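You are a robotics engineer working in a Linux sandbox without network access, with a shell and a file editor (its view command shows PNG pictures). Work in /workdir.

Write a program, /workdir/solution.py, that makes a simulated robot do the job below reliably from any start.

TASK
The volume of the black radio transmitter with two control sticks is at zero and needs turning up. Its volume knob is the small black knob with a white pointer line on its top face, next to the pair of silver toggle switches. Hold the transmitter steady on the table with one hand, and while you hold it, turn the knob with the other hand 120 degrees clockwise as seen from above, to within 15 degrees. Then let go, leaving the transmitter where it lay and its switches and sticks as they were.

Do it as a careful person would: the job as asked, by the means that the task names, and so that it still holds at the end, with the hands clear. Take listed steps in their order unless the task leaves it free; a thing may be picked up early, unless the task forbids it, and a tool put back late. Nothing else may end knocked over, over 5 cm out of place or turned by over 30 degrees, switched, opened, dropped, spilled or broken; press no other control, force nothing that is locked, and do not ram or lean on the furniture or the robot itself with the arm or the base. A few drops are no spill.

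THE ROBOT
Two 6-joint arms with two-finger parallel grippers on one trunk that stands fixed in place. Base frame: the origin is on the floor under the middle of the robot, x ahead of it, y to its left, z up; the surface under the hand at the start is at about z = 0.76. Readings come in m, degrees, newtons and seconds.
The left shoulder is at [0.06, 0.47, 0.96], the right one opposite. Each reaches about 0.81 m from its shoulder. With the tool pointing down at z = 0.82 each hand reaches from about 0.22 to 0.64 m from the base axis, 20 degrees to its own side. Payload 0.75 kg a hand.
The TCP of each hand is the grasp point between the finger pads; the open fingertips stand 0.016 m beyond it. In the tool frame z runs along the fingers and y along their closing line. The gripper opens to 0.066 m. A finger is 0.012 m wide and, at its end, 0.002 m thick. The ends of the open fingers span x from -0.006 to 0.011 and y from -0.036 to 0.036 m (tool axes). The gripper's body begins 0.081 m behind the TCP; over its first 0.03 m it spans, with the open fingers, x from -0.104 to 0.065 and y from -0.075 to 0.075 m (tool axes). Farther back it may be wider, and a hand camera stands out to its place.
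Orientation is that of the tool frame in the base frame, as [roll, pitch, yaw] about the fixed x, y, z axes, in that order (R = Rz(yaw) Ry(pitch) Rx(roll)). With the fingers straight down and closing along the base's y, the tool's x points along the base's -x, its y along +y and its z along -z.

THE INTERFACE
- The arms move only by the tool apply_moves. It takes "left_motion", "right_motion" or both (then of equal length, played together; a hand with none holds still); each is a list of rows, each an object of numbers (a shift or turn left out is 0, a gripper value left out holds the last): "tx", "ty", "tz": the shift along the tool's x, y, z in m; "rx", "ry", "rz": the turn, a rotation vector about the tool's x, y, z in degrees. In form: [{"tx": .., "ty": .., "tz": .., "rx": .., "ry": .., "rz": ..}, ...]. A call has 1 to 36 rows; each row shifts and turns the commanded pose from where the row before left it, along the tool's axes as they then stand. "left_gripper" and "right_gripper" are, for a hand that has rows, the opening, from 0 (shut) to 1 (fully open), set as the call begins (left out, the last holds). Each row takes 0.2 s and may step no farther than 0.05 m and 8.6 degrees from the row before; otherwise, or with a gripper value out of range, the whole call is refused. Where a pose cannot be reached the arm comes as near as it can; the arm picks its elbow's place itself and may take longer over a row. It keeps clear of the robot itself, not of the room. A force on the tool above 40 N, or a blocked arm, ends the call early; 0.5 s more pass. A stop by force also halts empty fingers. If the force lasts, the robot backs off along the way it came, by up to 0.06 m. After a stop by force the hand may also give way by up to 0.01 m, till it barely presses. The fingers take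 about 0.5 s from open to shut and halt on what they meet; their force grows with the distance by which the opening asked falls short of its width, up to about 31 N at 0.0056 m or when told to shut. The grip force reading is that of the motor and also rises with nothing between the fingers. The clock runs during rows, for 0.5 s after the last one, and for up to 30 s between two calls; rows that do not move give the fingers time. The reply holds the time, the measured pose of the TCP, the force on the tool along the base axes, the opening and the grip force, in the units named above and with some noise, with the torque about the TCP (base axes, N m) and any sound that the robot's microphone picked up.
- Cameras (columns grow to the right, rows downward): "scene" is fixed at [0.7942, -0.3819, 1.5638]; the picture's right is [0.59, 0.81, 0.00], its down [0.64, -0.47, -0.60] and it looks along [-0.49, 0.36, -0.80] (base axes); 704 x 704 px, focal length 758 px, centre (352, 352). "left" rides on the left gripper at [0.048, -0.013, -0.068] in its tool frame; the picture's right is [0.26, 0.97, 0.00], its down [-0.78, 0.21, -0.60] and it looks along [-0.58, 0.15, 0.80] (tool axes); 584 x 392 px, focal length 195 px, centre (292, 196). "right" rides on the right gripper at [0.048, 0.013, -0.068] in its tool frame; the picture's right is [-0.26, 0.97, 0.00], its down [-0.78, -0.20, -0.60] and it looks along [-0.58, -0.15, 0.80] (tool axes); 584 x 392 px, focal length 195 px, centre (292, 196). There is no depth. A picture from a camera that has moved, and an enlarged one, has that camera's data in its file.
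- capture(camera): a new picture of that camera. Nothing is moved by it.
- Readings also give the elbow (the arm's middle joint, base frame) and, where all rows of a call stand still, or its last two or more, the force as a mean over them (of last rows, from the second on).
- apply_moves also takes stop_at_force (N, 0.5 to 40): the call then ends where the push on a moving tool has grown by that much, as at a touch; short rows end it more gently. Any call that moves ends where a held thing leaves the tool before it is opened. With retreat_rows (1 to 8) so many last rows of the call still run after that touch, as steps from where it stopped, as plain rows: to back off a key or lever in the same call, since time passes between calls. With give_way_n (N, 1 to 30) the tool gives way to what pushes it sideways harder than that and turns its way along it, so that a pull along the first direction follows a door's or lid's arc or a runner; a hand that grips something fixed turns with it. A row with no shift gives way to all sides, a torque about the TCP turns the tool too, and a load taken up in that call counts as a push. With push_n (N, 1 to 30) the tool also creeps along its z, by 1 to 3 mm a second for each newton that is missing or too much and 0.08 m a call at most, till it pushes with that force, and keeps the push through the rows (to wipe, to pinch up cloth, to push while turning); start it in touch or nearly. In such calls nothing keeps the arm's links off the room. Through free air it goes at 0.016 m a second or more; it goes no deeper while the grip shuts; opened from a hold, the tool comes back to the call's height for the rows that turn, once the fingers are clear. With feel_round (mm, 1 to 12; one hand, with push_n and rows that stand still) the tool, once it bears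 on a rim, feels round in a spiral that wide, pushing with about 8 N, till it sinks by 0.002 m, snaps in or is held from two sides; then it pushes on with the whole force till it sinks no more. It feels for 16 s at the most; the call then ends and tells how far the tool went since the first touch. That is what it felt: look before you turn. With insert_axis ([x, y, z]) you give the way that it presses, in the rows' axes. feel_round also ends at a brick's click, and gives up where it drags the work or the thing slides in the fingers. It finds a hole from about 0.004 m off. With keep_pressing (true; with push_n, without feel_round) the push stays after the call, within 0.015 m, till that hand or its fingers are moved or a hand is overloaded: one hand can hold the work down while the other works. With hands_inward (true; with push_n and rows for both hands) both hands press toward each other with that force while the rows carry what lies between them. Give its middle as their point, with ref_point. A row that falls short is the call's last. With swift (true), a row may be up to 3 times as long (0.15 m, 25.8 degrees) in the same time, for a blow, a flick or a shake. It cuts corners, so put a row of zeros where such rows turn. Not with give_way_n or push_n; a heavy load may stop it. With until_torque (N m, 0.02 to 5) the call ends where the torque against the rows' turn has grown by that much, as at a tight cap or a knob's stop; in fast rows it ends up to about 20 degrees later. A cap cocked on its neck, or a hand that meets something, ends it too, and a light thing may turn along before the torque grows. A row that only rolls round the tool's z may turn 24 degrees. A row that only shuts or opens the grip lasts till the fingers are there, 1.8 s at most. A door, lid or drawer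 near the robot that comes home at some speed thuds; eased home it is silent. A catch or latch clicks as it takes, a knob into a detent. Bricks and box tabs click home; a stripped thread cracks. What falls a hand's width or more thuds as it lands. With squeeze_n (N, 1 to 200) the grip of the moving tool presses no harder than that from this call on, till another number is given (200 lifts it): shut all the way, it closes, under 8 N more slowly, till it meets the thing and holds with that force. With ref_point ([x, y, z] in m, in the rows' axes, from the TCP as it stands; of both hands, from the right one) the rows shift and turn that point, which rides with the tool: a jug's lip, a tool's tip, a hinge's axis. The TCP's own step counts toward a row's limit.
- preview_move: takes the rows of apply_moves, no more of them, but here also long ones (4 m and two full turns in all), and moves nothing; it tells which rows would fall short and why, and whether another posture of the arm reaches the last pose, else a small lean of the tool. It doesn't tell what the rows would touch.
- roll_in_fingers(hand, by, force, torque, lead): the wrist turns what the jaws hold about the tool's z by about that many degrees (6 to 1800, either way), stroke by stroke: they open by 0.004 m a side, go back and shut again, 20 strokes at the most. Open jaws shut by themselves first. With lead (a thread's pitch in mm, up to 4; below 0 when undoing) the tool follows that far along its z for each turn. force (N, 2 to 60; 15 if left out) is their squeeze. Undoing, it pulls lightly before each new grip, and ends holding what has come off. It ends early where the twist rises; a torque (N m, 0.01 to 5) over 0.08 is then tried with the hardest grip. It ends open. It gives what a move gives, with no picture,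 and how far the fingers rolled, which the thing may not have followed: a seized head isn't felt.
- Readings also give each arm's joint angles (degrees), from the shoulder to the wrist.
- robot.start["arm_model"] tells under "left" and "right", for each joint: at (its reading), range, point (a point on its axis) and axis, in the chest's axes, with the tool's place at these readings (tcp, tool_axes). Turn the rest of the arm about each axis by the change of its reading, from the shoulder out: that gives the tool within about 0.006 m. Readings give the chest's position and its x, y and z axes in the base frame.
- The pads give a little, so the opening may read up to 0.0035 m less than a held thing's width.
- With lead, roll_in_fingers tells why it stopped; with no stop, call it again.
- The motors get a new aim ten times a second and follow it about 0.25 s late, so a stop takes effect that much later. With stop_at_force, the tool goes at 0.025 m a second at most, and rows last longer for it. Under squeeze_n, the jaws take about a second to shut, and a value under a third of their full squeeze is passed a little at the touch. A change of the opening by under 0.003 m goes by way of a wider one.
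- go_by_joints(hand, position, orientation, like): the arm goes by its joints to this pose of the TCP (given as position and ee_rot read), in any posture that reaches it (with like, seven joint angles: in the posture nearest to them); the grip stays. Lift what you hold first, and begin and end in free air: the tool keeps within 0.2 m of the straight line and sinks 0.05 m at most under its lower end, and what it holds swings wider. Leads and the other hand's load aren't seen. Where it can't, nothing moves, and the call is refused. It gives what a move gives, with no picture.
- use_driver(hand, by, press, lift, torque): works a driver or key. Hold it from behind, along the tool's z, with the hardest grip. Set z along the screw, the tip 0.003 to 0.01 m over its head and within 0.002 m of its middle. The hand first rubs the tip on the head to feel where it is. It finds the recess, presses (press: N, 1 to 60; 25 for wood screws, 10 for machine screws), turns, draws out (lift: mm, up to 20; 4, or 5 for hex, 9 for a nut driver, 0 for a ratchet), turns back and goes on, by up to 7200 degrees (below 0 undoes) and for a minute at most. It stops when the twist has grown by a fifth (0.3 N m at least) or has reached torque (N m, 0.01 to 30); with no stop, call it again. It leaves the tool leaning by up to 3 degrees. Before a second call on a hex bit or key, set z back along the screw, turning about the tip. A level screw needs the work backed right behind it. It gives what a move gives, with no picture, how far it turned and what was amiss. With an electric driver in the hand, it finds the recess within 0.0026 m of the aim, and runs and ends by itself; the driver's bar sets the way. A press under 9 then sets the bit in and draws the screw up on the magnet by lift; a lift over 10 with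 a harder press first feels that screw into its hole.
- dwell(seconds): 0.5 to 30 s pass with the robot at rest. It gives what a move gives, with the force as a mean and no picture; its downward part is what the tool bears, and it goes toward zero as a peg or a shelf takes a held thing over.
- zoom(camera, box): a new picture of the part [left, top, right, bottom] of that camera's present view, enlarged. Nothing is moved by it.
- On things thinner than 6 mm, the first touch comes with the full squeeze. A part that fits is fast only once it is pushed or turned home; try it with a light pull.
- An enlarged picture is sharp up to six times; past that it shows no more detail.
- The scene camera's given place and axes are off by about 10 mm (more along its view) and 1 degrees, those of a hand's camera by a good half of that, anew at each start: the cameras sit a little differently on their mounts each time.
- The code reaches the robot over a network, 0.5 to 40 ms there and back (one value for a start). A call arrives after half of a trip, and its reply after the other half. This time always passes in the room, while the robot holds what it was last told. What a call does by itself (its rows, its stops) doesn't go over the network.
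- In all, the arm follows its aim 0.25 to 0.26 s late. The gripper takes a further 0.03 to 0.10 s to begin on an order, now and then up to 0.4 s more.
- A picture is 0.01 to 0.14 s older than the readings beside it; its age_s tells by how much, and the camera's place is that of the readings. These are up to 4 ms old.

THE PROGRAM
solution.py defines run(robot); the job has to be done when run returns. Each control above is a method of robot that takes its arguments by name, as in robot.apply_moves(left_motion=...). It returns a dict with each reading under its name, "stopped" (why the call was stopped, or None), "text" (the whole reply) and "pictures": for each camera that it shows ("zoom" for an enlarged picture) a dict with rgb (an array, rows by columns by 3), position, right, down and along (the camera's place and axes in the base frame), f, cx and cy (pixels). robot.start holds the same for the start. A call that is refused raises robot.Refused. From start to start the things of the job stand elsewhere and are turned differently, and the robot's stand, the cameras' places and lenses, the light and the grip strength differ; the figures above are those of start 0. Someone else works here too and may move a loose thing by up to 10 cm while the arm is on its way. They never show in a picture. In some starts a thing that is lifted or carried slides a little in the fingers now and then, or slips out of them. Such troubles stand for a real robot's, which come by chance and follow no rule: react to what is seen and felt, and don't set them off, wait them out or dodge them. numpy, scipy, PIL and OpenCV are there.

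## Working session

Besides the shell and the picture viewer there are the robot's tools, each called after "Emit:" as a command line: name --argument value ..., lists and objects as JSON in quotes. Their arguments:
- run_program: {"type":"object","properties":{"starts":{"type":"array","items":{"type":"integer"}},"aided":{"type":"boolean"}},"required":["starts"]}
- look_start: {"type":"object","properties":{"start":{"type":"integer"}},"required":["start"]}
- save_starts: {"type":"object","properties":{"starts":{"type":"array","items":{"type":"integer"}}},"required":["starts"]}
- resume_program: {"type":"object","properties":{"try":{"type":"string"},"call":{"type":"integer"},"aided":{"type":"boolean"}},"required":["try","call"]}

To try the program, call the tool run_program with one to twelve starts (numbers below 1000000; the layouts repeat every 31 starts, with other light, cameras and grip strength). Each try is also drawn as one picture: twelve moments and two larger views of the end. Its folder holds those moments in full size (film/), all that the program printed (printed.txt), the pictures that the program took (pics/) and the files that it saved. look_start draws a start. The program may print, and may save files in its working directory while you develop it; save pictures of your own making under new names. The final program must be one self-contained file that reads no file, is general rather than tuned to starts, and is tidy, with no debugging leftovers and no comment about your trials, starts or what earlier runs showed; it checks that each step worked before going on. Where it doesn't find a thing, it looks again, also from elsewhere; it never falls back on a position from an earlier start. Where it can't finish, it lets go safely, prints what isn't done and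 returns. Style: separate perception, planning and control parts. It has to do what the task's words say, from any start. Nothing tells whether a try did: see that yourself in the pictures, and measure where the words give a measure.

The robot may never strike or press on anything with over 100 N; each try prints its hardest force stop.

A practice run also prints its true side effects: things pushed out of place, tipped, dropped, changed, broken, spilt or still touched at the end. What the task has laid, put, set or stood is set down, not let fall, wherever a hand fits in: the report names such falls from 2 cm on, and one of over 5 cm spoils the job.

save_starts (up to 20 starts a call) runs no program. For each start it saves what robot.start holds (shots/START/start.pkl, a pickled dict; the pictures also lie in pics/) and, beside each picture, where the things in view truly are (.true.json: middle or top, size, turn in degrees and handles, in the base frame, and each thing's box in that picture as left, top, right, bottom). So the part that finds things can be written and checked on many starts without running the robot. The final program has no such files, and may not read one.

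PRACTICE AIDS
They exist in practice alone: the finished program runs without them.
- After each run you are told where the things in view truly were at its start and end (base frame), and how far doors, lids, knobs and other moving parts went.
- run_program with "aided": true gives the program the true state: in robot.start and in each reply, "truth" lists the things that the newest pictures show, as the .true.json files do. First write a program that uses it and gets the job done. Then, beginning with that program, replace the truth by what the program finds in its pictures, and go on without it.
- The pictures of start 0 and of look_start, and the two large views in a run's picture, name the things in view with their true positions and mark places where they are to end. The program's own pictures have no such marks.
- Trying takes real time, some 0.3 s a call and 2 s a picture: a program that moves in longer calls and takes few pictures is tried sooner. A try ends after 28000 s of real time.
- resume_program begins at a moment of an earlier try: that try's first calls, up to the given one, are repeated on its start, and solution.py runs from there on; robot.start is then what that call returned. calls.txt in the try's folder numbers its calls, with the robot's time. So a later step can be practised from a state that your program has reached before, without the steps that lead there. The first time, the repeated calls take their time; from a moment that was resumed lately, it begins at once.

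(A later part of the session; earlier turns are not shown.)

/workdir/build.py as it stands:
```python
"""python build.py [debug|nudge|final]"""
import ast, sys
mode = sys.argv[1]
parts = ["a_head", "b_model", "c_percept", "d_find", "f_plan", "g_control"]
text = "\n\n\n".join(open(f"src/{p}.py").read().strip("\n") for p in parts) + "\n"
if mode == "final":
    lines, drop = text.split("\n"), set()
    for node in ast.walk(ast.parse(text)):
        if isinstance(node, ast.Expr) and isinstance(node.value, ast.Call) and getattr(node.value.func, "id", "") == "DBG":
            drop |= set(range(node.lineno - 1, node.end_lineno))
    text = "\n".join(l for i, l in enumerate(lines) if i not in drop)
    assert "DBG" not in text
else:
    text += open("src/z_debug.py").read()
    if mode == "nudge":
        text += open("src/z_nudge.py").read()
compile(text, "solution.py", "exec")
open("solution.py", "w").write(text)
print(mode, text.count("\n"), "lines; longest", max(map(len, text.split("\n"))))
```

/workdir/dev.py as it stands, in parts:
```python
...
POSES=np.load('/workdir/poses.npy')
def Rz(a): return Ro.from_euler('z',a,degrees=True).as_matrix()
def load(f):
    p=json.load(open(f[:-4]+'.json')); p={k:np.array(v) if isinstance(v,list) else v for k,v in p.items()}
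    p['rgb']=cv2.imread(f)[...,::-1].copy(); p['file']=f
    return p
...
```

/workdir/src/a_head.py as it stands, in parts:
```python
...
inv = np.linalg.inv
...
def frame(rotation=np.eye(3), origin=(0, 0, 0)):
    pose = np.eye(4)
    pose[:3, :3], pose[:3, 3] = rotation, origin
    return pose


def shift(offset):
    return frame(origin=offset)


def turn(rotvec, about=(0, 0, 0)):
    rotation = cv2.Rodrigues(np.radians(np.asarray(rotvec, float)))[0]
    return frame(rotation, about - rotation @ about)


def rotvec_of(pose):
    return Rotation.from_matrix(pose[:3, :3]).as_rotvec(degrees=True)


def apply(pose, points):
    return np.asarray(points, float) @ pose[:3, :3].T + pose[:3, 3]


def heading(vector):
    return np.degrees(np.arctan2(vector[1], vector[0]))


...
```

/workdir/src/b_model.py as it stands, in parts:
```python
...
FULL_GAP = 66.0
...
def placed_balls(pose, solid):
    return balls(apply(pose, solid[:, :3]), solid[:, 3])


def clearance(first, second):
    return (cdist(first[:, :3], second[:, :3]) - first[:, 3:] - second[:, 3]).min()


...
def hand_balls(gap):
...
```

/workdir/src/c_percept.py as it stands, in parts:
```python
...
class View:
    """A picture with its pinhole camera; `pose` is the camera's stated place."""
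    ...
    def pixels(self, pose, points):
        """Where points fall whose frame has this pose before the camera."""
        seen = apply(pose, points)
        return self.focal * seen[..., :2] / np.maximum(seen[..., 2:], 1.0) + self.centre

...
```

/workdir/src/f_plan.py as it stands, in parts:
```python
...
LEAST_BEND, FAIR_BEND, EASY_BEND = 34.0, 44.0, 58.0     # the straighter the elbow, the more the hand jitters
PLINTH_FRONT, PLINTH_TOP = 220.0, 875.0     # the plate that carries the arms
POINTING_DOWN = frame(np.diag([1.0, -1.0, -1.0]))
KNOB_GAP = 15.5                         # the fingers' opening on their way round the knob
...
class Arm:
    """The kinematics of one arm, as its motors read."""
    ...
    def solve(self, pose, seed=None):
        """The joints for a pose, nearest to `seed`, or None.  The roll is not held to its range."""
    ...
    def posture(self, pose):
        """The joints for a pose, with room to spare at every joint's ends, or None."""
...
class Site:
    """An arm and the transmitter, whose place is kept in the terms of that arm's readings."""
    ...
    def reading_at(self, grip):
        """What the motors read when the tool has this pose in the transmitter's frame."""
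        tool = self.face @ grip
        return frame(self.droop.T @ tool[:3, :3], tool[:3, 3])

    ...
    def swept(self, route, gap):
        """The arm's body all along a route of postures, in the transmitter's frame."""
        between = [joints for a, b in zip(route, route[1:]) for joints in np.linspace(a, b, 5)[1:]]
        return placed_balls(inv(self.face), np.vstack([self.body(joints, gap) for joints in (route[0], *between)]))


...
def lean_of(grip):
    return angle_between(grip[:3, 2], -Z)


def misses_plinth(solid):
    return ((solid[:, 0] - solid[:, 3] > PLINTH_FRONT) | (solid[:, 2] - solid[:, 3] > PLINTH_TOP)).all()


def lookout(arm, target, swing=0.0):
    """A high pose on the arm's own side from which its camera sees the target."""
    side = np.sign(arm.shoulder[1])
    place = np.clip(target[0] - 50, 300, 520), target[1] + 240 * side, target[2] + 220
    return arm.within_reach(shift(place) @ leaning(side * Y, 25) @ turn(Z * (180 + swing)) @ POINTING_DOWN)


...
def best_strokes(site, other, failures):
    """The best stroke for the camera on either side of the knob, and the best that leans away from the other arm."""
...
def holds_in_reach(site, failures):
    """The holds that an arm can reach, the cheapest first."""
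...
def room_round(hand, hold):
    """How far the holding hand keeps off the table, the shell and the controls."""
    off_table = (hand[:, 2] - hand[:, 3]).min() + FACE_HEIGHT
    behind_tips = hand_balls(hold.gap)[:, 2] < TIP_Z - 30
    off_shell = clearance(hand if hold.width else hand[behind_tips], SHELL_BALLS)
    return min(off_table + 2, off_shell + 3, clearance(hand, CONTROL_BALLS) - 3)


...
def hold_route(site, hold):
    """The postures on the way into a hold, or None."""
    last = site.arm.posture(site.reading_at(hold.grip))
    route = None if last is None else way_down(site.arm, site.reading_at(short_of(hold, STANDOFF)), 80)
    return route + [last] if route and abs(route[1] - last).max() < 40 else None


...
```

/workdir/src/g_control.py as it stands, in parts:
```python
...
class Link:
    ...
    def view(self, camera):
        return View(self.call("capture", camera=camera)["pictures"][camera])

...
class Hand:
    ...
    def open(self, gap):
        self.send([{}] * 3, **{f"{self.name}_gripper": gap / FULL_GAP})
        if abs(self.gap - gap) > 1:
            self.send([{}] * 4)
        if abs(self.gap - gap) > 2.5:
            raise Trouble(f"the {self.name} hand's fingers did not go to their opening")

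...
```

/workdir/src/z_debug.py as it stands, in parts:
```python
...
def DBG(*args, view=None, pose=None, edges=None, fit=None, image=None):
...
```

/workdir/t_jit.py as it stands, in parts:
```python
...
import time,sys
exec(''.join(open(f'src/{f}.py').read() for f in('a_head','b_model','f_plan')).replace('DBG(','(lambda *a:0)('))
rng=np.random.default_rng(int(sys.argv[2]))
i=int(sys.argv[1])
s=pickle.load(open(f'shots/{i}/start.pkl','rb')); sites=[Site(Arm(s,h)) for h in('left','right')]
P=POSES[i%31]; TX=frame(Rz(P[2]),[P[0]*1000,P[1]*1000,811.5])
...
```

```bash
cd /workdir && cat > t_why4.py <<'E'
from dev import *
import time,sys,collections
exec(''.join(open(f'src/{f}.py').read() for f in('a_head','b_model','f_plan')).replace('DBG(','(lambda *a:0)('))
np.set_printoptions(precision=0,suppress=True,linewidth=200)
rng=np.random.default_rng(1); i=9
s=pickle.load(open(f'shots/{i}/start.pkl','rb')); sites=[Site(Arm(s,h)) for h in('left','right')]
P=POSES[i%31]; TX=frame(Rz(P[2]),[P[0]*1000,P[1]*1000,811.5])
for rep in range(6):
    for a in sites:
        a.face=shift(rng.normal(0,3,3))@TX@turn(Z*rng.normal(0,1)); a.droop=turn(rng.normal(0,2.5,3))[:3,:3]
    if rep not in (1,5): continue
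    post={a.name:a.arm.posture(lookout(a.arm,TX[:3,3])) for a in sites}
    turner,holder=sites
    print('rep',rep,rotvec_of(holder.droop),holder.face[:3,3])
    holds=holds_in_reach(holder,[])
    for stroke in list(best_strokes(turner,holder,[]))[1:2]:
        turning = turner.swept([post[turner.name], *stroke.route], KNOB_GAP)
        waiting = turner.swept([post[turner.name]], FULL_GAP)
        for hold in holds:
            hand=placed_balls(hold.grip,hand_balls(hold.gap))
            room,apart=room_round(hand,hold),clearance(turning,hand)
            if room<5 or apart<15: continue
            j=holder.arm.solve(holder.reading_at(hold.grip)); r=hold_route(holder,hold)
            print(round(lean_of(hold.grip)),round(heading(-hold.grip[:3,2])),round(room),round(apart),misses_plinth(placed_balls(holder.face, hand)),j,holder.arm.posture(holder.reading_at(hold.grip)) is not None, r and (round(clearance(turning, holder.swept(r[-1:], hold.gap))),round(clearance(waiting, holder.swept([post[holder.name], *r], hold.gap)))))
E
python t_why4.py
```

```text
rep 1 [-5. -0. -1.] [451. 183. 815.]
65 66 13 15 False [ 71.  57.  67. -99.  34.   8.] True (15, 265)
70 81 17 17 False [  66.   55.   77. -143.   29.   42.] True (17, 279)
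70 66 12 19 False [  71.   59.   68. -109.   38.   32.] True (19, 268)
70 66 12 24 False [  71.   59.   68. -109.   38.   17.] True (24, 268)
70 66 8 15 False [  71.   59.   67. -109.   38.    2.] True (15, 271)
70 66 6 20 False [ 71.  59.  67.  71. -38.  92.] False None
70 66 6 16 False [  71.   59.   67. -109.   38.  257.] True (16, 265)
70 66 8 17 False [  71.   59.   67. -109.   38.  242.] True (17, 265)
70 66 10 17 False [  72.   59.   67. -108.   38.  227.] True (17, 265)
70 66 6 18 False [  72.   60.   65. -106.   38.   45.] True (18, 265)
75 81 11 19 False [  67.   57.   77. -148.   36.   62.] True (19, 282)
75 81 14 24 False [  67.   57.   77. -148.   36.   47.] True (24, 281)
75 81 11 16 False [  67.   57.   77. -148.   36.   31.] True (16, 281)
75 81 13 15 False [ 67.  57.  77.  32. -36. 107.] False None
75 81 13 16 False [ 67.  57.  77.  32. -36.  91.] False None
75 81 11 16 False [ 67.  57.  77.  32. -36.  76.] False None
75 66 10 28 False [  72.   61.   68. -116.   43.   39.] True (28, 271)
75 66 11 33 False [  72.   61.   68. -116.   43.   24.] True (33, 271)
75 66 7 25 False [  72.   61.   68. -116.   43.    9.] True (25, 273)
75 66 7 26 False [ 72.  61.  68.  64. -43.  84.] False None
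75 66 8 26 False [  72.   61.   67. -116.   43.  249.] True (26, 267)
75 66 8 26 False [  72.   61.   67. -116.   43.  234.] True (26, 267)
70 66 15 17 False [  71.   58.   69. -110.   38.  214.] True (17, 272)
75 66 6 28 False [  73.   62.   65. -114.   43.   52.] True (28, 267)
75 81 12 17 False [  67.   57.   76. -146.   36.   75.] True (17, 276)
65 66 17 15 True [  70.   56.   68. -100.   34.  189.] False None
75 81 12 16 True [ 66.  56.  78.  31. -36.  63.] False None
75 66 12 26 False [  71.   60.   70. -118.   43.  221.] True (26, 274)
70 66 16 24 False [  71.   58.   69. -110.   38.  198.] True None
75 81 12 16 False [  67.   57.   76. -146.   36.   90.] True (16, 276)
75 81 16 22 True [ 66.  56.  78.  31. -36.  48.] False None
75 66 13 30 False [  71.   60.   69. -117.   42.  205.] True (30, 274)
rep 5 [ 0. -4. -3.] [447. 179. 810.]
65 62 8 19 False [ 70.  55.  68. -89.  30. 261.] True (19, 266)
70 77 15 16 False [  65.   53.   78. -139.   22.   32.] False None
70 62 10 23 False [  70.   56.   70. -101.   33.   19.] True (23, 267)
70 62 9 24 False [  71.   56.   70. -101.   33.    4.] True (24, 268)
70 62 5 16 False [  71.   56.   69. -101.   33.  -11.] True (16, 273)
70 62 5 18 False [  71.   56.   69. -101.   33.  244.] True (18, 267)
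70 62 7 19 False [  71.   56.   69. -101.   33.  229.] True (19, 267)
70 62 8 20 False [  71.   56.   69. -101.   33.  214.] True (20, 267)
75 92 15 16 True None False None
75 77 12 23 False [  66.   54.   79. -147.   29.   56.] True (23, 284)
75 77 15 25 False [  66.   54.   79. -147.   29.   40.] True (25, 283)
75 77 7 17 False [  66.   54.   79. -147.   29.   25.] True (17, 283)
75 77 12 18 False [ 66.  54.  79.  33. -29. 100.] False None
75 77 12 18 False [ 66.  54.  79.  33. -29.  85.] False None
75 77 11 20 False [ 66.  54.  79.  33. -29.  70.] False None
75 62 8 32 False [  71.   58.   71. -111.   37.   29.] True (32, 270)
75 62 8 33 False [  71.   58.   71. -111.   37.   14.] True (33, 271)
75 62 5 28 False [  71.   58.   71. -111.   37.  253.] True (28, 269)
75 62 7 29 False [  71.   58.   70. -111.   37.  238.] True (29, 269)
75 62 7 30 False [  71.   58.   70. -111.   37.  223.] True (30, 269)
75 77 11 21 False [  67.   54.   78. -145.   28.   69.] True (21, 278)
70 62 14 21 False [  70.   55.   71. -103.   33.  200.] True None
65 62 15 21 False [ 69.  54.  69. -89.  30. 172.] False None
75 77 13 20 True [ 65.  53.  80.  31. -28.  57.] False None
75 62 11 30 False [  70.   57.   72. -113.   37.  210.] True (30, 276)
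75 77 11 18 False [  66.   54.   78. -145.   28.   83.] True (18, 278)
70 77 18 18 True [ 65.  52.  78.  40. -21.  33.] False None
70 62 14 28 False [  70.   55.   71. -102.   33.  185.] False None
75 92 17 15 True [ 59.  53.  81. -13. -27.  76.] False None
75 77 17 25 True [ 65.  53.  80.  32. -28.  41.] False None
75 62 12 32 False [  70.   57.   72. -112.   37.  195.] True None
```

```bash
cd /workdir && cat > t_pl.py <<'E'
from dev import *
exec(''.join(open(f'src/{f}.py').read() for f in('a_head','b_model','c_percept')).replace('DBG(','(lambda *a,**k:0)('))
ims=[]
for i,cam in ((9,'scene'),(0,'scene'),(9,'right'),(0,'left')):
    s=pickle.load(open(f'shots/{i}/start.pkl','rb')); v=View(s['pictures'][cam])
    im=np.ascontiguousarray((255*(v.rgb/255.)**.5).astype(np.uint8))
    for (x,z),c in (((220,875),(255,0,0)),((200,860),(0,255,0)),((180,860),(0,0,255))):
        for y in range(-550,551,25):
            p=np.array([x,y,z],float)
            if apply(inv(v.pose),p)[2]>10: cv2.circle(im,tuple(np.int32(v.pixels(inv(v.pose),p))),2,c,-1)
    ims.append(cv2.resize(im,(704,int(704*im.shape[0]/im.shape[1]))))
cv2.imwrite('m1.png',np.vstack([np.hstack(ims[:2]),np.hstack(ims[2:])])[...,::-1])
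E
python t_pl.py
```

```text
(no output)
```

View /workdir/m1.png

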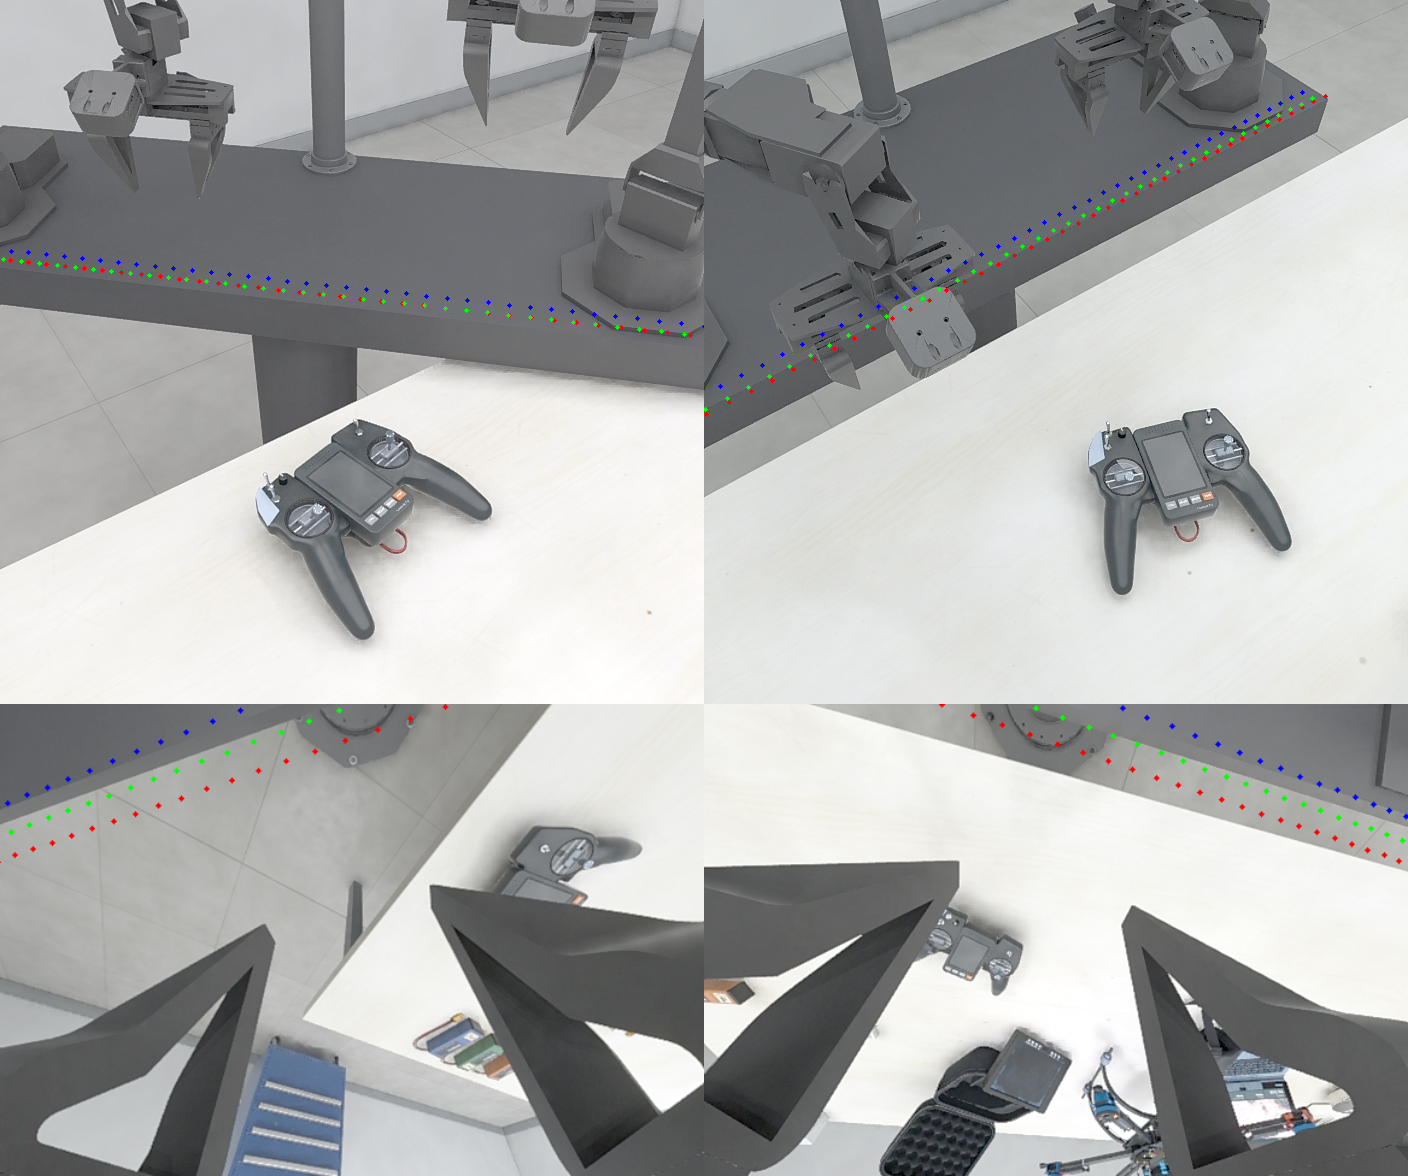

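```bash
cd /workdir && sed -i 's/PLINTH_FRONT, PLINTH_TOP = 220.0, 875.0 /PLINTH_FRONT, PLINTH_TOP = 210.0, 865.0 /' src/f_plan.py && python t_plan.py 0 1 15 26 27 9 > p1.txt & (sleep 1; cd /workdir; python t_jit.py 9 1 8 > p2.txt); wait; cd /workdir; cat p1.txt p2.txt; python build.py debug
```

```text
0 70 r lean 12 ask 6 hd -44 elb 57 c 28 | hold [ 83. -22.   5.] lean 45 w 0.0 c 47 elb 55 65 apart 49 room 10 17
1 -164 l lean 4 ask 1 hd -17 elb 90 c 1 | hold [20. 77. 13.] lean 75 w 0.0 c 72 elb 86 99 apart 27 room 13 25
15 73 l lean 0 ask 0 hd -17 elb 106 c 1 | hold [-97. -51.  -5.] lean 50 w 0.0 c 47 elb 52 62 apart 59 room 28 9
26 68 l lean 0 ask 0 hd -17 elb 103 c 1 | hold [-97. -49.  -5.] lean 50 w 0.0 c 49 elb 53 66 apart 47 room 36 9
27 92 r lean 8 ask 7 hd -17 elb 48 c 25 | hold [ 84. -24.   5.] lean 40 w 0.0 c 44 elb 55 63 apart 51 room 19 11
9 148 l lean 8 ask -5 hd -25 elb 69 c 8 | hold [23. 76. 11.] lean 75 w 0.0 c 67 elb 78 92 apart 25 room 15 16
9 l lean 8 ask -5 hd -25 elb 74 c 7 | hold [23. 76. 11.] lean 75 w 0.0 c 68 elb 77 91 apart 25 room 15
9 l lean 8 ask -5 hd -25 elb 68 c 8 | hold [22. 76. 11.] lean 75 w 0.0 c 69 elb 77 92 apart 24 room 14
9 l lean 8 ask -5 hd -25 elb 73 c 7 | hold [23. 76. 11.] lean 75 w 0.0 c 68 elb 78 92 apart 25 room 15
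9 l lean 8 ask -5 hd -25 elb 67 c 8 | hold [23. 76. 11.] lean 75 w 0.0 c 68 elb 78 93 apart 25 room 14
9 l lean 8 ask -5 hd -25 elb 70 c 8 | hold [23. 76. 11.] lean 75 w 0.0 c 68 elb 77 91 apart 25 room 15
9 l lean 8 ask -5 hd -25 elb 71 c 8 | hold [23. 76. 11.] lean 75 w 0.0 c 68 elb 79 93 apart 25 room 15
9 l lean 8 ask -5 hd -25 elb 71 c 8 | hold [23. 76. 11.] lean 75 w 0.0 c 68 elb 78 93 apart 25 room 14
9 l lean 8 ask -5 hd -25 elb 72 c 8 | hold [23. 76. 11.] lean 75 w 0.0 c 68 elb 78 92 apart 25 room 14
debug 1299 lines; longest 169
```

Emit:
run_program --starts '[195,133,40,71,102,226,257]'

```text
start 195: the program ran to its end; ended at 133 s after 75 calls; force stops 0; side effects: none; picture: runs/039_start195/film.png
truly, at the start (base frame, m): radio transmitter middle [0.451, 0.18, 0.786], turned 148.0 degrees; transmitter volume knob middle [0.448, 0.091, 0.815], turned to 0.0 degrees (shut 0.0, open 240.0); pitch stick middle [0.387, 0.19, 0.83], turned to 0.0 degrees (shut 0.0, open 25.0); transmitter arm switch middle [0.456, 0.077, 0.82], turned to -22.0 degrees (shut -22.0, open 22.0); transmitter backlight switch middle [0.364, 0.151, 0.82], turned to -22.0 degrees (shut -22.0, open 22.0); transmitter mode switch middle [0.47, 0.087, 0.82], turned to -22.0 degrees (shut -22.0, open 22.0); roll gimbal middle [0.387, 0.19, 0.811], turned to -0.0 degrees (shut 0.0, open 25.0); transmitter power button middle [0.448, 0.209, 0.816], slid to -0.0 (shut 0.0, open 0.001); transmitter bind button middle [0.459, 0.202, 0.816], slid to -0.0 (shut 0.0, open 0.001); throttle stick middle [0.492, 0.135, 0.828], turned to -25.0 degrees (shut -25.0, open 25.0); transmitter beeper button middle [0.471, 0.195, 0.816], slid to -0.0 (shut 0.0,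 open 0.001); yaw gimbal middle [0.487, 0.127, 0.811], turned to 0.0 degrees (shut 0.0, open 25.0); transmitter calibrate button middle [0.483, 0.187, 0.816], slid to -0.0 (shut 0.0, open 0.001)
truly, at the end (base frame, m): radio transmitter middle [0.452, 0.18, 0.786], turned 147.0 degrees; transmitter volume knob middle [0.448, 0.092, 0.815], turned to 118.7 degrees (shut 0.0, open 240.0); transmitter arm switch middle [0.456, 0.077, 0.82], turned to -22.0 degrees (shut -22.0, open 22.0); transmitter mode switch middle [0.47, 0.088, 0.82], turned to -22.0 degrees (shut -22.0, open 22.0); transmitter power button middle [0.449, 0.21, 0.816], slid to -0.0 (shut 0.0, open 0.001); pitch stick middle [0.388, 0.191, 0.83], turned to 0.0 degrees (shut 0.0, open 25.0); transmitter bind button middle [0.46, 0.203, 0.816], slid to -0.0 (shut 0.0, open 0.001); transmitter beeper button middle [0.472, 0.195, 0.816], slid to -0.0 (shut 0.0, open 0.001); roll gimbal middle [0.388, 0.191, 0.811], turned to 0.0 degrees (shut 0.0, open 25.0); transmitter calibrate button middle [0.483, 0.188, 0.816], slid to -0.0 (shut 0.0, open 0.001); throttle stick middle [0.492, 0.135, 0.828], turned to -25.0 degrees (shut -25.0, open 25.0); yaw gimbal middle [0.488, 0.127, 0.811], turned to 0.0 degrees (shut 0.0, open 25.0); transmitter backlight switch middle [0.365, 0.152, 0.82], turned to -22.0 degrees (shut -22.0, open 22.0)
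truly, parts that move: transmitter volume knob turns from 0 (shut) to 240 (open) degrees: 0 at the start, 0 to 118.7 on the way, 118.7 at the end; pitch stick turns from 0 (shut) to 25 (open) degrees: 0 at the start, 0 to 0 on the way, 0 at the end; transmitter arm switch turns from -22 (shut) to 22 (open) degrees: -22 at the start, -22 to -22 on the way, -22 at the end; transmitter backlight switch turns from -22 (shut) to 22 (open) degrees: -22 at the start, -22 to -22 on the way, -22 at the end; transmitter mode switch turns from -22 (shut) to 22 (open) degrees: -22 at the start, -22 to -22 on the way, -22 at the end; roll gimbal turns from 0 (shut) to 25 (open) degrees: -0 at the start, -0 to -0 on the way, 0 at the end; transmitter power button slides from 0 (shut) to 1 (open) mm: -0 at the start, -0 to -0 on the way, -0 at the end; transmitter bind button slides from 0 (shut) to 1 (open) mm: -0 at the start, -0 to -0 on the way, -0 at the end
Done: the knob is turned 118 degrees clockwise and the hands are clear.

start 133: the program ran to its end; ended at 140 s after 79 calls; force stops 0; side effects: none; picture: runs/039_start133/film.png
truly, at the start (base frame, m): radio transmitter middle [0.451, 0.179, 0.786], turned 148.0 degrees; transmitter volume knob middle [0.448, 0.091, 0.815], turned to 0.0 degrees (shut 0.0, open 240.0); pitch stick middle [0.387, 0.19, 0.83], turned to 0.0 degrees (shut 0.0, open 25.0); roll gimbal middle [0.387, 0.19, 0.811], turned to -0.0 degrees (shut 0.0, open 25.0); transmitter power button middle [0.448, 0.209, 0.816], slid to -0.0 (shut 0.0, open 0.001); transmitter bind button middle [0.459, 0.202, 0.816], slid to -0.0 (shut 0.0, open 0.001); transmitter beeper button middle [0.471, 0.195, 0.816], slid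 to -0.0 (shut 0.0, open 0.001); transmitter calibrate button middle [0.483, 0.187, 0.816], slid to -0.0 (shut 0.0, open 0.001); throttle stick middle [0.492, 0.135, 0.828], turned to -25.0 degrees (shut -25.0, open 25.0); yaw gimbal middle [0.487, 0.127, 0.811], turned to 0.0 degrees (shut 0.0, open 25.0)
truly, at the end (base frame, m): radio transmitter middle [0.452, 0.18, 0.786], turned 148.0 degrees; transmitter volume knob middle [0.448, 0.092, 0.815], turned to 117.6 degrees (shut 0.0, open 240.0); transmitter arm switch middle [0.456, 0.078, 0.82], turned to -22.0 degrees (shut -22.0, open 22.0); transmitter mode switch middle [0.47, 0.088, 0.82], turned to -22.0 degrees (shut -22.0, open 22.0); transmitter backlight switch middle [0.365, 0.152, 0.82], turned to -22.0 degrees (shut -22.0, open 22.0); throttle stick middle [0.493, 0.135, 0.828], turned to -25.0 degrees (shut -25.0, open 25.0); yaw gimbal middle [0.488, 0.127, 0.811], turned to 0.0 degrees (shut 0.0, open 25.0); pitch stick middle [0.388, 0.191, 0.83], turned to 0.0 degrees (shut 0.0, open 25.0); transmitter power button middle [0.449, 0.21, 0.816], slid to -0.0 (shut 0.0, open 0.001); roll gimbal middle [0.388, 0.191, 0.811], turned to 0.0 degrees (shut 0.0, open 25.0); transmitter bind button middle [0.46, 0.203, 0.816], slid to -0.0 (shut 0.0, open 0.001); transmitter calibrate button middle [0.483, 0.188, 0.816], slid to -0.0 (shut 0.0, open 0.001); transmitter beeper button middle [0.472, 0.195, 0.816], slid to -0.0 (shut 0.0, open 0.001)
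truly, parts that move: transmitter volume knob turns from 0 (shut) to 240 (open) degrees: 0 at the start, 0 to 117.6 on the way, 117.6 at the end; pitch stick turns from 0 (shut) to 25 (open) degrees: 0 at the start, 0 to 0 on the way, 0 at the end; roll gimbal turns from 0 (shut) to 25 (open) degrees: -0 at the start, -0 to -0 on the way, 0 at the end; transmitter power button slides from 0 (shut) to 1 (open) mm: -0 at the start, -0 to -0 on the way, -0 at the end; transmitter bind button slides from 0 (shut) to 1 (open) mm: -0 at the start, -0 to -0 on the way, -0 at the end; transmitter beeper button slides from 0 (shut) to 1 (open) mm: -0 at the start, -0 to -0 on the way, -0 at the end; transmitter calibrate button slides from 0 (shut) to 1 (open) mm: -0 at the start, -0 to -0 on the way, -0 at the end; throttle stick turns from -25 (shut) to 25 (open) degrees: -25 at the start, -25 to -25 on the way, -25 at the end
Done: the knob is turned 118 degrees clockwise and the hands are clear.

start 40: the program ran to its end; ended at 137 s after 77 calls; force stops 0; side effects: none; picture: runs/039_start40/film.png
truly, at the start (base frame, m): radio transmitter middle [0.451, 0.18, 0.786], turned 148.0 degrees; transmitter volume knob middle [0.448, 0.091, 0.815], turned to 0.0 degrees (shut 0.0, open 240.0); pitch stick middle [0.387, 0.19, 0.83], turned to 0.0 degrees (shut 0.0, open 25.0); transmitter backlight switch middle [0.364, 0.151, 0.82], turned to -22.0 degrees (shut -22.0, open 22.0); roll gimbal middle [0.387, 0.19, 0.811], turned to -0.0 degrees (shut 0.0, open 25.0); transmitter power button middle [0.448, 0.209, 0.816], slid to -0.0 (shut 0.0, open 0.001); transmitter bind button middle [0.459, 0.202, 0.816], slid to -0.0 (shut 0.0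, open 0.001); transmitter beeper button middle [0.471, 0.195, 0.816], slid to -0.0 (shut 0.0, open 0.001); transmitter arm switch middle [0.456, 0.077, 0.82], turned to -22.0 degrees (shut -22.0, open 22.0); transmitter calibrate button middle [0.483, 0.187, 0.816], slid to -0.0 (shut 0.0, open 0.001); transmitter mode switch middle [0.47, 0.087, 0.82], turned to -22.0 degrees (shut -22.0, open 22.0); throttle stick middle [0.492, 0.135, 0.828], turned to -25.0 degrees (shut -25.0, open 25.0); yaw gimbal middle [0.487, 0.127, 0.811], turned to 0.0 degrees (shut 0.0, open 25.0)
truly, at the end (base frame, m): radio transmitter middle [0.452, 0.18, 0.786], turned 148.0 degrees; transmitter volume knob middle [0.448, 0.091, 0.815], turned to 116.4 degrees (shut 0.0, open 240.0); transmitter arm switch middle [0.456, 0.077, 0.82], turned to -22.0 degrees (shut -22.0, open 22.0); transmitter mode switch middle [0.47, 0.088, 0.82], turned to -22.0 degrees (shut -22.0, open 22.0); throttle stick middle [0.492, 0.135, 0.828], turned to -25.0 degrees (shut -25.0, open 25.0); yaw gimbal middle [0.487, 0.127, 0.811], turned to 0.0 degrees (shut 0.0, open 25.0); transmitter backlight switch middle [0.365, 0.152, 0.82], turned to -22.0 degrees (shut -22.0, open 22.0); pitch stick middle [0.387, 0.191, 0.83], turned to -0.0 degrees (shut 0.0, open 25.0); transmitter power button middle [0.448, 0.21, 0.816], slid to -0.0 (shut 0.0, open 0.001); transmitter bind button middle [0.46, 0.202, 0.816], slid to -0.0 (shut 0.0, open 0.001); roll gimbal middle [0.387, 0.191, 0.811], turned to 0.0 degrees (shut 0.0, open 25.0); transmitter calibrate button middle [0.483, 0.188, 0.816], slid to -0.0 (shut 0.0, open 0.001); transmitter beeper button middle [0.471, 0.195, 0.816], slid to -0.0 (shut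 0.0, open 0.001)
truly, parts that move: transmitter volume knob turns from 0 (shut) to 240 (open) degrees: 0 at the start, 0 to 116.4 on the way, 116.4 at the end; pitch stick turns from 0 (shut) to 25 (open) degrees: 0 at the start, 0 to 0 on the way, -0 at the end; transmitter backlight switch turns from -22 (shut) to 22 (open) degrees: -22 at the start, -22 to -22 on the way, -22 at the end; roll gimbal turns from 0 (shut) to 25 (open) degrees: -0 at the start, -0 to -0 on the way, 0 at the end; transmitter power button slides from 0 (shut) to 1 (open) mm: -0 at the start, -0 to -0 on the way, -0 at the end; transmitter bind button slides from 0 (shut) to 1 (open) mm: -0 at the start, -0 to -0 on the way, -0 at the end; transmitter beeper button slides from 0 (shut) to 1 (open) mm: -0 at the start, -0 to -0 on the way, -0 at the end; transmitter arm switch turns from -22 (shut) to 22 (open) degrees: -22 at the start, -22 to -22 on the way, -22 at the end
Done: the knob is turned 116 degrees clockwise and the hands are clear.

start 71: the program ran to its end; ended at 139 s after 79 calls; force stops 0; side effects: none; picture: runs/039_start71/film.png
truly, at the start (base frame, m): radio transmitter middle [0.451, 0.18, 0.786], turned 148.0 degrees; transmitter volume knob middle [0.448, 0.091, 0.815], turned to 0.0 degrees (shut 0.0, open 240.0); pitch stick middle [0.387, 0.19, 0.83], turned to 0.0 degrees (shut 0.0, open 25.0); transmitter power button middle [0.448, 0.209, 0.816], slid to -0.0 (shut 0.0, open 0.001); roll gimbal middle [0.387, 0.19, 0.811], turned to -0.0 degrees (shut 0.0, open 25.0); transmitter bind button middle [0.459, 0.202, 0.816], slid to -0.0 (shut 0.0, open 0.001); transmitter backlight switch middle [0.364, 0.151, 0.82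], turned to -22.0 degrees (shut -22.0, open 22.0); transmitter beeper button middle [0.471, 0.195, 0.816], slid to -0.0 (shut 0.0, open 0.001); transmitter calibrate button middle [0.483, 0.187, 0.816], slid to -0.0 (shut 0.0, open 0.001); throttle stick middle [0.492, 0.135, 0.828], turned to -25.0 degrees (shut -25.0, open 25.0); transmitter arm switch middle [0.456, 0.077, 0.82], turned to -22.0 degrees (shut -22.0, open 22.0); yaw gimbal middle [0.487, 0.127, 0.811], turned to 0.0 degrees (shut 0.0, open 25.0); transmitter mode switch middle [0.47, 0.087, 0.82], turned to -22.0 degrees (shut -22.0, open 22.0)
truly, at the end (base frame, m): radio transmitter middle [0.452, 0.181, 0.786], turned 148.0 degrees; transmitter volume knob middle [0.449, 0.093, 0.815], turned to 117.1 degrees (shut 0.0, open 240.0); transmitter arm switch middle [0.457, 0.079, 0.82], turned to -22.0 degrees (shut -22.0, open 22.0); transmitter mode switch middle [0.471, 0.089, 0.82], turned to -22.0 degrees (shut -22.0, open 22.0); throttle stick middle [0.493, 0.137, 0.828], turned to -25.0 degrees (shut -25.0, open 25.0); transmitter backlight switch middle [0.365, 0.153, 0.82], turned to -22.0 degrees (shut -22.0, open 22.0); yaw gimbal middle [0.488, 0.129, 0.811], turned to 0.0 degrees (shut 0.0, open 25.0); transmitter power button middle [0.448, 0.211, 0.816], slid to -0.0 (shut 0.0, open 0.001); pitch stick middle [0.388, 0.192, 0.83], turned to 0.0 degrees (shut 0.0, open 25.0); transmitter bind button middle [0.46, 0.204, 0.816], slid to -0.0 (shut 0.0, open 0.001); roll gimbal middle [0.388, 0.192, 0.811], turned to 0.0 degrees (shut 0.0, open 25.0); transmitter beeper button middle [0.472, 0.196, 0.816], slid to -0.0 (shut 0.0, open 0.001); transmitter calibrate button middle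 [0.483, 0.189, 0.816], slid to -0.0 (shut 0.0, open 0.001)
truly, parts that move: transmitter volume knob turns from 0 (shut) to 240 (open) degrees: 0 at the start, 0 to 117.1 on the way, 117.1 at the end; pitch stick turns from 0 (shut) to 25 (open) degrees: 0 at the start, 0 to 0 on the way, 0 at the end; transmitter power button slides from 0 (shut) to 1 (open) mm: -0 at the start, -0 to -0 on the way, -0 at the end; roll gimbal turns from 0 (shut) to 25 (open) degrees: -0 at the start, -0 to -0 on the way, 0 at the end; transmitter bind button slides from 0 (shut) to 1 (open) mm: -0 at the start, -0 to -0 on the way, -0 at the end; transmitter backlight switch turns from -22 (shut) to 22 (open) degrees: -22 at the start, -22 to -22 on the way, -22 at the end; transmitter beeper button slides from 0 (shut) to 1 (open) mm: -0 at the start, -0 to -0 on the way, -0 at the end; transmitter calibrate button slides from 0 (shut) to 1 (open) mm: -0 at the start, -0 to -0 on the way, -0 at the end
Done: the knob is turned 118 degrees clockwise and the hands are clear.

start 102: the program ran to its end; ended at 137 s after 79 calls; force stops 0; side effects: none; picture: runs/039_start102/film.png
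truly, at the start (base frame, m): radio transmitter middle [0.451, 0.179, 0.786], turned 148.0 degrees; transmitter volume knob middle [0.448, 0.091, 0.815], turned to 0.0 degrees (shut 0.0, open 240.0); pitch stick middle [0.387, 0.19, 0.83], turned to 0.0 degrees (shut 0.0, open 25.0); transmitter arm switch middle [0.456, 0.077, 0.82], turned to -22.0 degrees (shut -22.0, open 22.0); transmitter backlight switch middle [0.365, 0.151, 0.82], turned to -22.0 degrees (shut -22.0, open 22.0); roll gimbal middle [0.387, 0.19, 0.811], turned to -0.0 degrees (shut 0.0, open 25.0); transmitter power button middle [0.448, 0.209, 0.816], slid to -0.0 (shut 0.0, open 0.001); transmitter mode switch middle [0.47, 0.087, 0.82], turned to -22.0 degrees (shut -22.0, open 22.0); transmitter bind button middle [0.459, 0.202, 0.816], slid to -0.0 (shut 0.0, open 0.001); transmitter beeper button middle [0.471, 0.195, 0.816], slid to -0.0 (shut 0.0, open 0.001); transmitter calibrate button middle [0.483, 0.187, 0.816], slid to -0.0 (shut 0.0, open 0.001); throttle stick middle [0.492, 0.135, 0.828], turned to -25.0 degrees (shut -25.0, open 25.0); yaw gimbal middle [0.487, 0.127, 0.811], turned to 0.0 degrees (shut 0.0, open 25.0)
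truly, at the end (base frame, m): radio transmitter middle [0.452, 0.18, 0.786], turned 148.0 degrees; transmitter volume knob middle [0.448, 0.091, 0.815], turned to 118.4 degrees (shut 0.0, open 240.0); transmitter arm switch middle [0.456, 0.077, 0.82], turned to -22.0 degrees (shut -22.0, open 22.0); transmitter mode switch middle [0.47, 0.087, 0.82], turned to -22.0 degrees (shut -22.0, open 22.0); throttle stick middle [0.493, 0.135, 0.828], turned to -25.0 degrees (shut -25.0, open 25.0); yaw gimbal middle [0.488, 0.127, 0.811], turned to 0.0 degrees (shut 0.0, open 25.0); transmitter backlight switch middle [0.365, 0.152, 0.82], turned to -22.0 degrees (shut -22.0, open 22.0); transmitter power button middle [0.449, 0.21, 0.816], slid to -0.0 (shut 0.0, open 0.001); pitch stick middle [0.388, 0.191, 0.83], turned to 0.0 degrees (shut 0.0, open 25.0); transmitter bind button middle [0.46, 0.202, 0.816], slid to -0.0 (shut 0.0, open 0.001); roll gimbal middle [0.388, 0.191, 0.811], turned to 0.0 degrees (shut 0.0, open 25.0); transmitter beeper button middle [0.472, 0.195, 0.816], slid to -0.0 (shut 0.0, open 0.001); transmitter calibrate button middle [0.484, 0.188, 0.816], slid to -0.0 (shut 0.0, open 0.001); monitor power button middle [0.484, 0.73, 0.785], slid to -0.0 (shut 0.0, open 0.001)
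truly, parts that move: transmitter volume knob turns from 0 (shut) to 240 (open) degrees: 0 at the start, 0 to 118.4 on the way, 118.4 at the end; pitch stick turns from 0 (shut) to 25 (open) degrees: 0 at the start, 0 to 0 on the way, 0 at the end; transmitter arm switch turns from -22 (shut) to 22 (open) degrees: -22 at the start, -22 to -22 on the way, -22 at the end; transmitter backlight switch turns from -22 (shut) to 22 (open) degrees: -22 at the start, -22 to -22 on the way, -22 at the end; roll gimbal turns from 0 (shut) to 25 (open) degrees: -0 at the start, -0 to -0 on the way, 0 at the end; transmitter power button slides from 0 (shut) to 1 (open) mm: -0 at the start, -0 to -0 on the way, -0 at the end; transmitter mode switch turns from -22 (shut) to 22 (open) degrees: -22 at the start, -22 to -22 on the way, -22 at the end; transmitter bind button slides from 0 (shut) to 1 (open) mm: -0 at the start, -0 to -0 on the way, -0 at the end
Done: the knob is turned 118 degrees clockwise and the hands are clear.

start 226: the program ran to its end; ended at 138 s after 77 calls; force stops 0; side effects: none; picture: runs/039_start226/film.png
truly, at the start (base frame, m): radio transmitter middle [0.451, 0.179, 0.786], turned 148.0 degrees; transmitter volume knob middle [0.448, 0.091, 0.815], turned to 0.0 degrees (shut 0.0, open 240.0); pitch stick middle [0.387, 0.19, 0.83], turned to 0.0 degrees (shut 0.0, open 25.0); roll gimbal middle [0.387, 0.19, 0.811], turned to -0.0 degrees (shut 0.0, open 25.0); transmitter backlight switch middle [0.365, 0.151, 0.82], turned to -22.0 degrees (shut -22.0, open 22.0); transmitter power button middle [0.448, 0.209, 0.816], slid to -0.0 (shut 0.0, open 0.001); transmitter bind button middle [0.459, 0.202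, 0.816], slid to -0.0 (shut 0.0, open 0.001); transmitter beeper button middle [0.471, 0.195, 0.816], slid to -0.0 (shut 0.0, open 0.001); transmitter calibrate button middle [0.483, 0.187, 0.816], slid to -0.0 (shut 0.0, open 0.001); throttle stick middle [0.492, 0.135, 0.828], turned to -25.0 degrees (shut -25.0, open 25.0); yaw gimbal middle [0.487, 0.127, 0.811], turned to 0.0 degrees (shut 0.0, open 25.0); transmitter arm switch middle [0.456, 0.077, 0.82], turned to -22.0 degrees (shut -22.0, open 22.0); transmitter mode switch middle [0.47, 0.087, 0.82], turned to -22.0 degrees (shut -22.0, open 22.0)
truly, at the end (base frame, m): radio transmitter middle [0.452, 0.18, 0.786], turned 147.0 degrees; transmitter volume knob middle [0.448, 0.091, 0.815], turned to 118.2 degrees (shut 0.0, open 240.0); transmitter arm switch middle [0.456, 0.077, 0.82], turned to -22.0 degrees (shut -22.0, open 22.0); transmitter mode switch middle [0.47, 0.087, 0.82], turned to -22.0 degrees (shut -22.0, open 22.0); throttle stick middle [0.492, 0.135, 0.828], turned to -25.0 degrees (shut -25.0, open 25.0); yaw gimbal middle [0.488, 0.127, 0.811], turned to 0.0 degrees (shut 0.0, open 25.0); transmitter backlight switch middle [0.365, 0.152, 0.82], turned to -22.0 degrees (shut -22.0, open 22.0); transmitter power button middle [0.449, 0.21, 0.816], slid to -0.0 (shut 0.0, open 0.001); pitch stick middle [0.388, 0.191, 0.83], turned to 0.0 degrees (shut 0.0, open 25.0); transmitter bind button middle [0.46, 0.202, 0.816], slid to -0.0 (shut 0.0, open 0.001); transmitter beeper button middle [0.472, 0.195, 0.816], slid to -0.0 (shut 0.0, open 0.001); roll gimbal middle [0.388, 0.191, 0.811], turned to 0.0 degrees (shut 0.0, open 25.0); transmitter calibrate button middle [0.484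, 0.187, 0.816], slid to -0.0 (shut 0.0, open 0.001); monitor power button middle [0.484, 0.73, 0.785], slid to -0.0 (shut 0.0, open 0.001); monitor source button middle [0.481, 0.743, 0.785], slid to -0.0 (shut 0.0, open 0.001)
truly, parts that move: transmitter volume knob turns from 0 (shut) to 240 (open) degrees: 0 at the start, 0 to 118.2 on the way, 118.2 at the end; pitch stick turns from 0 (shut) to 25 (open) degrees: 0 at the start, 0 to 0 on the way, 0 at the end; roll gimbal turns from 0 (shut) to 25 (open) degrees: -0 at the start, -0 to -0 on the way, 0 at the end; transmitter backlight switch turns from -22 (shut) to 22 (open) degrees: -22 at the start, -22 to -22 on the way, -22 at the end; transmitter power button slides from 0 (shut) to 1 (open) mm: -0 at the start, -0 to -0 on the way, -0 at the end; transmitter bind button slides from 0 (shut) to 1 (open) mm: -0 at the start, -0 to -0 on the way, -0 at the end; transmitter beeper button slides from 0 (shut) to 1 (open) mm: -0 at the start, -0 to -0 on the way, -0 at the end; transmitter calibrate button slides from 0 (shut) to 1 (open) mm: -0 at the start, -0 to -0 on the way, -0 at the end
Done: the knob is turned 118 degrees clockwise and the hands are clear.

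start 257: the program ran to its end; ended at 143 s after 82 calls; force stops 0; side effects: none; picture: runs/039_start257/film.png
truly, at the start (base frame, m): radio transmitter middle [0.451, 0.179, 0.786], turned 148.0 degrees; transmitter volume knob middle [0.448, 0.091, 0.815], turned to 0.0 degrees (shut 0.0, open 240.0); transmitter backlight switch middle [0.365, 0.151, 0.82], turned to -22.0 degrees (shut -22.0, open 22.0); transmitter arm switch middle [0.456, 0.077, 0.82], turned to -22.0 degrees (shut -22.0, open 22.0); transmitter mode switch middle [0.47, 0.087, 0.82], turned to -22.0 degrees (shut -22.0, open 22.0); pitch stick middle [0.387, 0.19, 0.83], turned to 0.0 degrees (shut 0.0, open 25.0); transmitter power button middle [0.448, 0.209, 0.816], slid to -0.0 (shut 0.0, open 0.001); roll gimbal middle [0.387, 0.19, 0.811], turned to -0.0 degrees (shut 0.0, open 25.0); transmitter bind button middle [0.459, 0.202, 0.816], slid to -0.0 (shut 0.0, open 0.001); throttle stick middle [0.492, 0.135, 0.828], turned to -25.0 degrees (shut -25.0, open 25.0); yaw gimbal middle [0.487, 0.127, 0.811], turned to 0.0 degrees (shut 0.0, open 25.0); transmitter beeper button middle [0.471, 0.195, 0.816], slid to -0.0 (shut 0.0, open 0.001); transmitter calibrate button middle [0.483, 0.187, 0.816], slid to -0.0 (shut 0.0, open 0.001)
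truly, at the end (base frame, m): radio transmitter middle [0.452, 0.18, 0.786], turned 147.0 degrees; transmitter volume knob middle [0.448, 0.091, 0.815], turned to 121.2 degrees (shut 0.0, open 240.0); transmitter arm switch middle [0.456, 0.077, 0.82], turned to -22.0 degrees (shut -22.0, open 22.0); transmitter mode switch middle [0.47, 0.087, 0.82], turned to -22.0 degrees (shut -22.0, open 22.0); pitch stick middle [0.388, 0.191, 0.83], turned to 0.0 degrees (shut 0.0, open 25.0); transmitter backlight switch middle [0.365, 0.153, 0.82], turned to -22.0 degrees (shut -22.0, open 22.0); transmitter power button middle [0.449, 0.21, 0.816], slid to -0.0 (shut 0.0, open 0.001); roll gimbal middle [0.388, 0.191, 0.811], turned to 0.0 degrees (shut 0.0, open 25.0); throttle stick middle [0.493, 0.135, 0.828], turned to -25.0 degrees (shut -25.0, open 25.0); transmitter bind button middle [0.461, 0.202, 0.816], slid to -0.0 (shut 0.0, open 0.001); yaw gimbal middle [0.488, 0.127, 0.811], turned to 0.0 degrees (shut 0.0, open 25.0); transmitter beeper button middle [0.472, 0.195, 0.816], slid to -0.0 (shut 0.0, open 0.001); transmitter calibrate button middle [0.484, 0.187, 0.816], slid to -0.0 (shut 0.0, open 0.001); monitor source button middle [0.481, 0.743, 0.785], slid to -0.0 (shut 0.0, open 0.001); monitor menu button middle [0.479, 0.756, 0.785], slid to -0.0 (shut 0.0, open 0.001)
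truly, parts that move: transmitter volume knob turns from 0 (shut) to 240 (open) degrees: 0 at the start, 0 to 121.2 on the way, 121.2 at the end; transmitter backlight switch turns from -22 (shut) to 22 (open) degrees: -22 at the start, -22 to -22 on the way, -22 at the end; transmitter arm switch turns from -22 (shut) to 22 (open) degrees: -22 at the start, -22 to -22 on the way, -22 at the end; transmitter mode switch turns from -22 (shut) to 22 (open) degrees: -22 at the start, -22 to -22 on the way, -22 at the end; pitch stick turns from 0 (shut) to 25 (open) degrees: 0 at the start, 0 to 0 on the way, 0 at the end; transmitter power button slides from 0 (shut) to 1 (open) mm: -0 at the start, -0 to -0 on the way, -0 at the end; roll gimbal turns from 0 (shut) to 25 (open) degrees: -0 at the start, -0 to -0 on the way, 0 at the end; transmitter bind button slides from 0 (shut) to 1 (open) mm: -0 at the start, -0 to -0 on the way, -0 at the end
Done: the knob is turned 121 degrees clockwise and the hands are clear.
```

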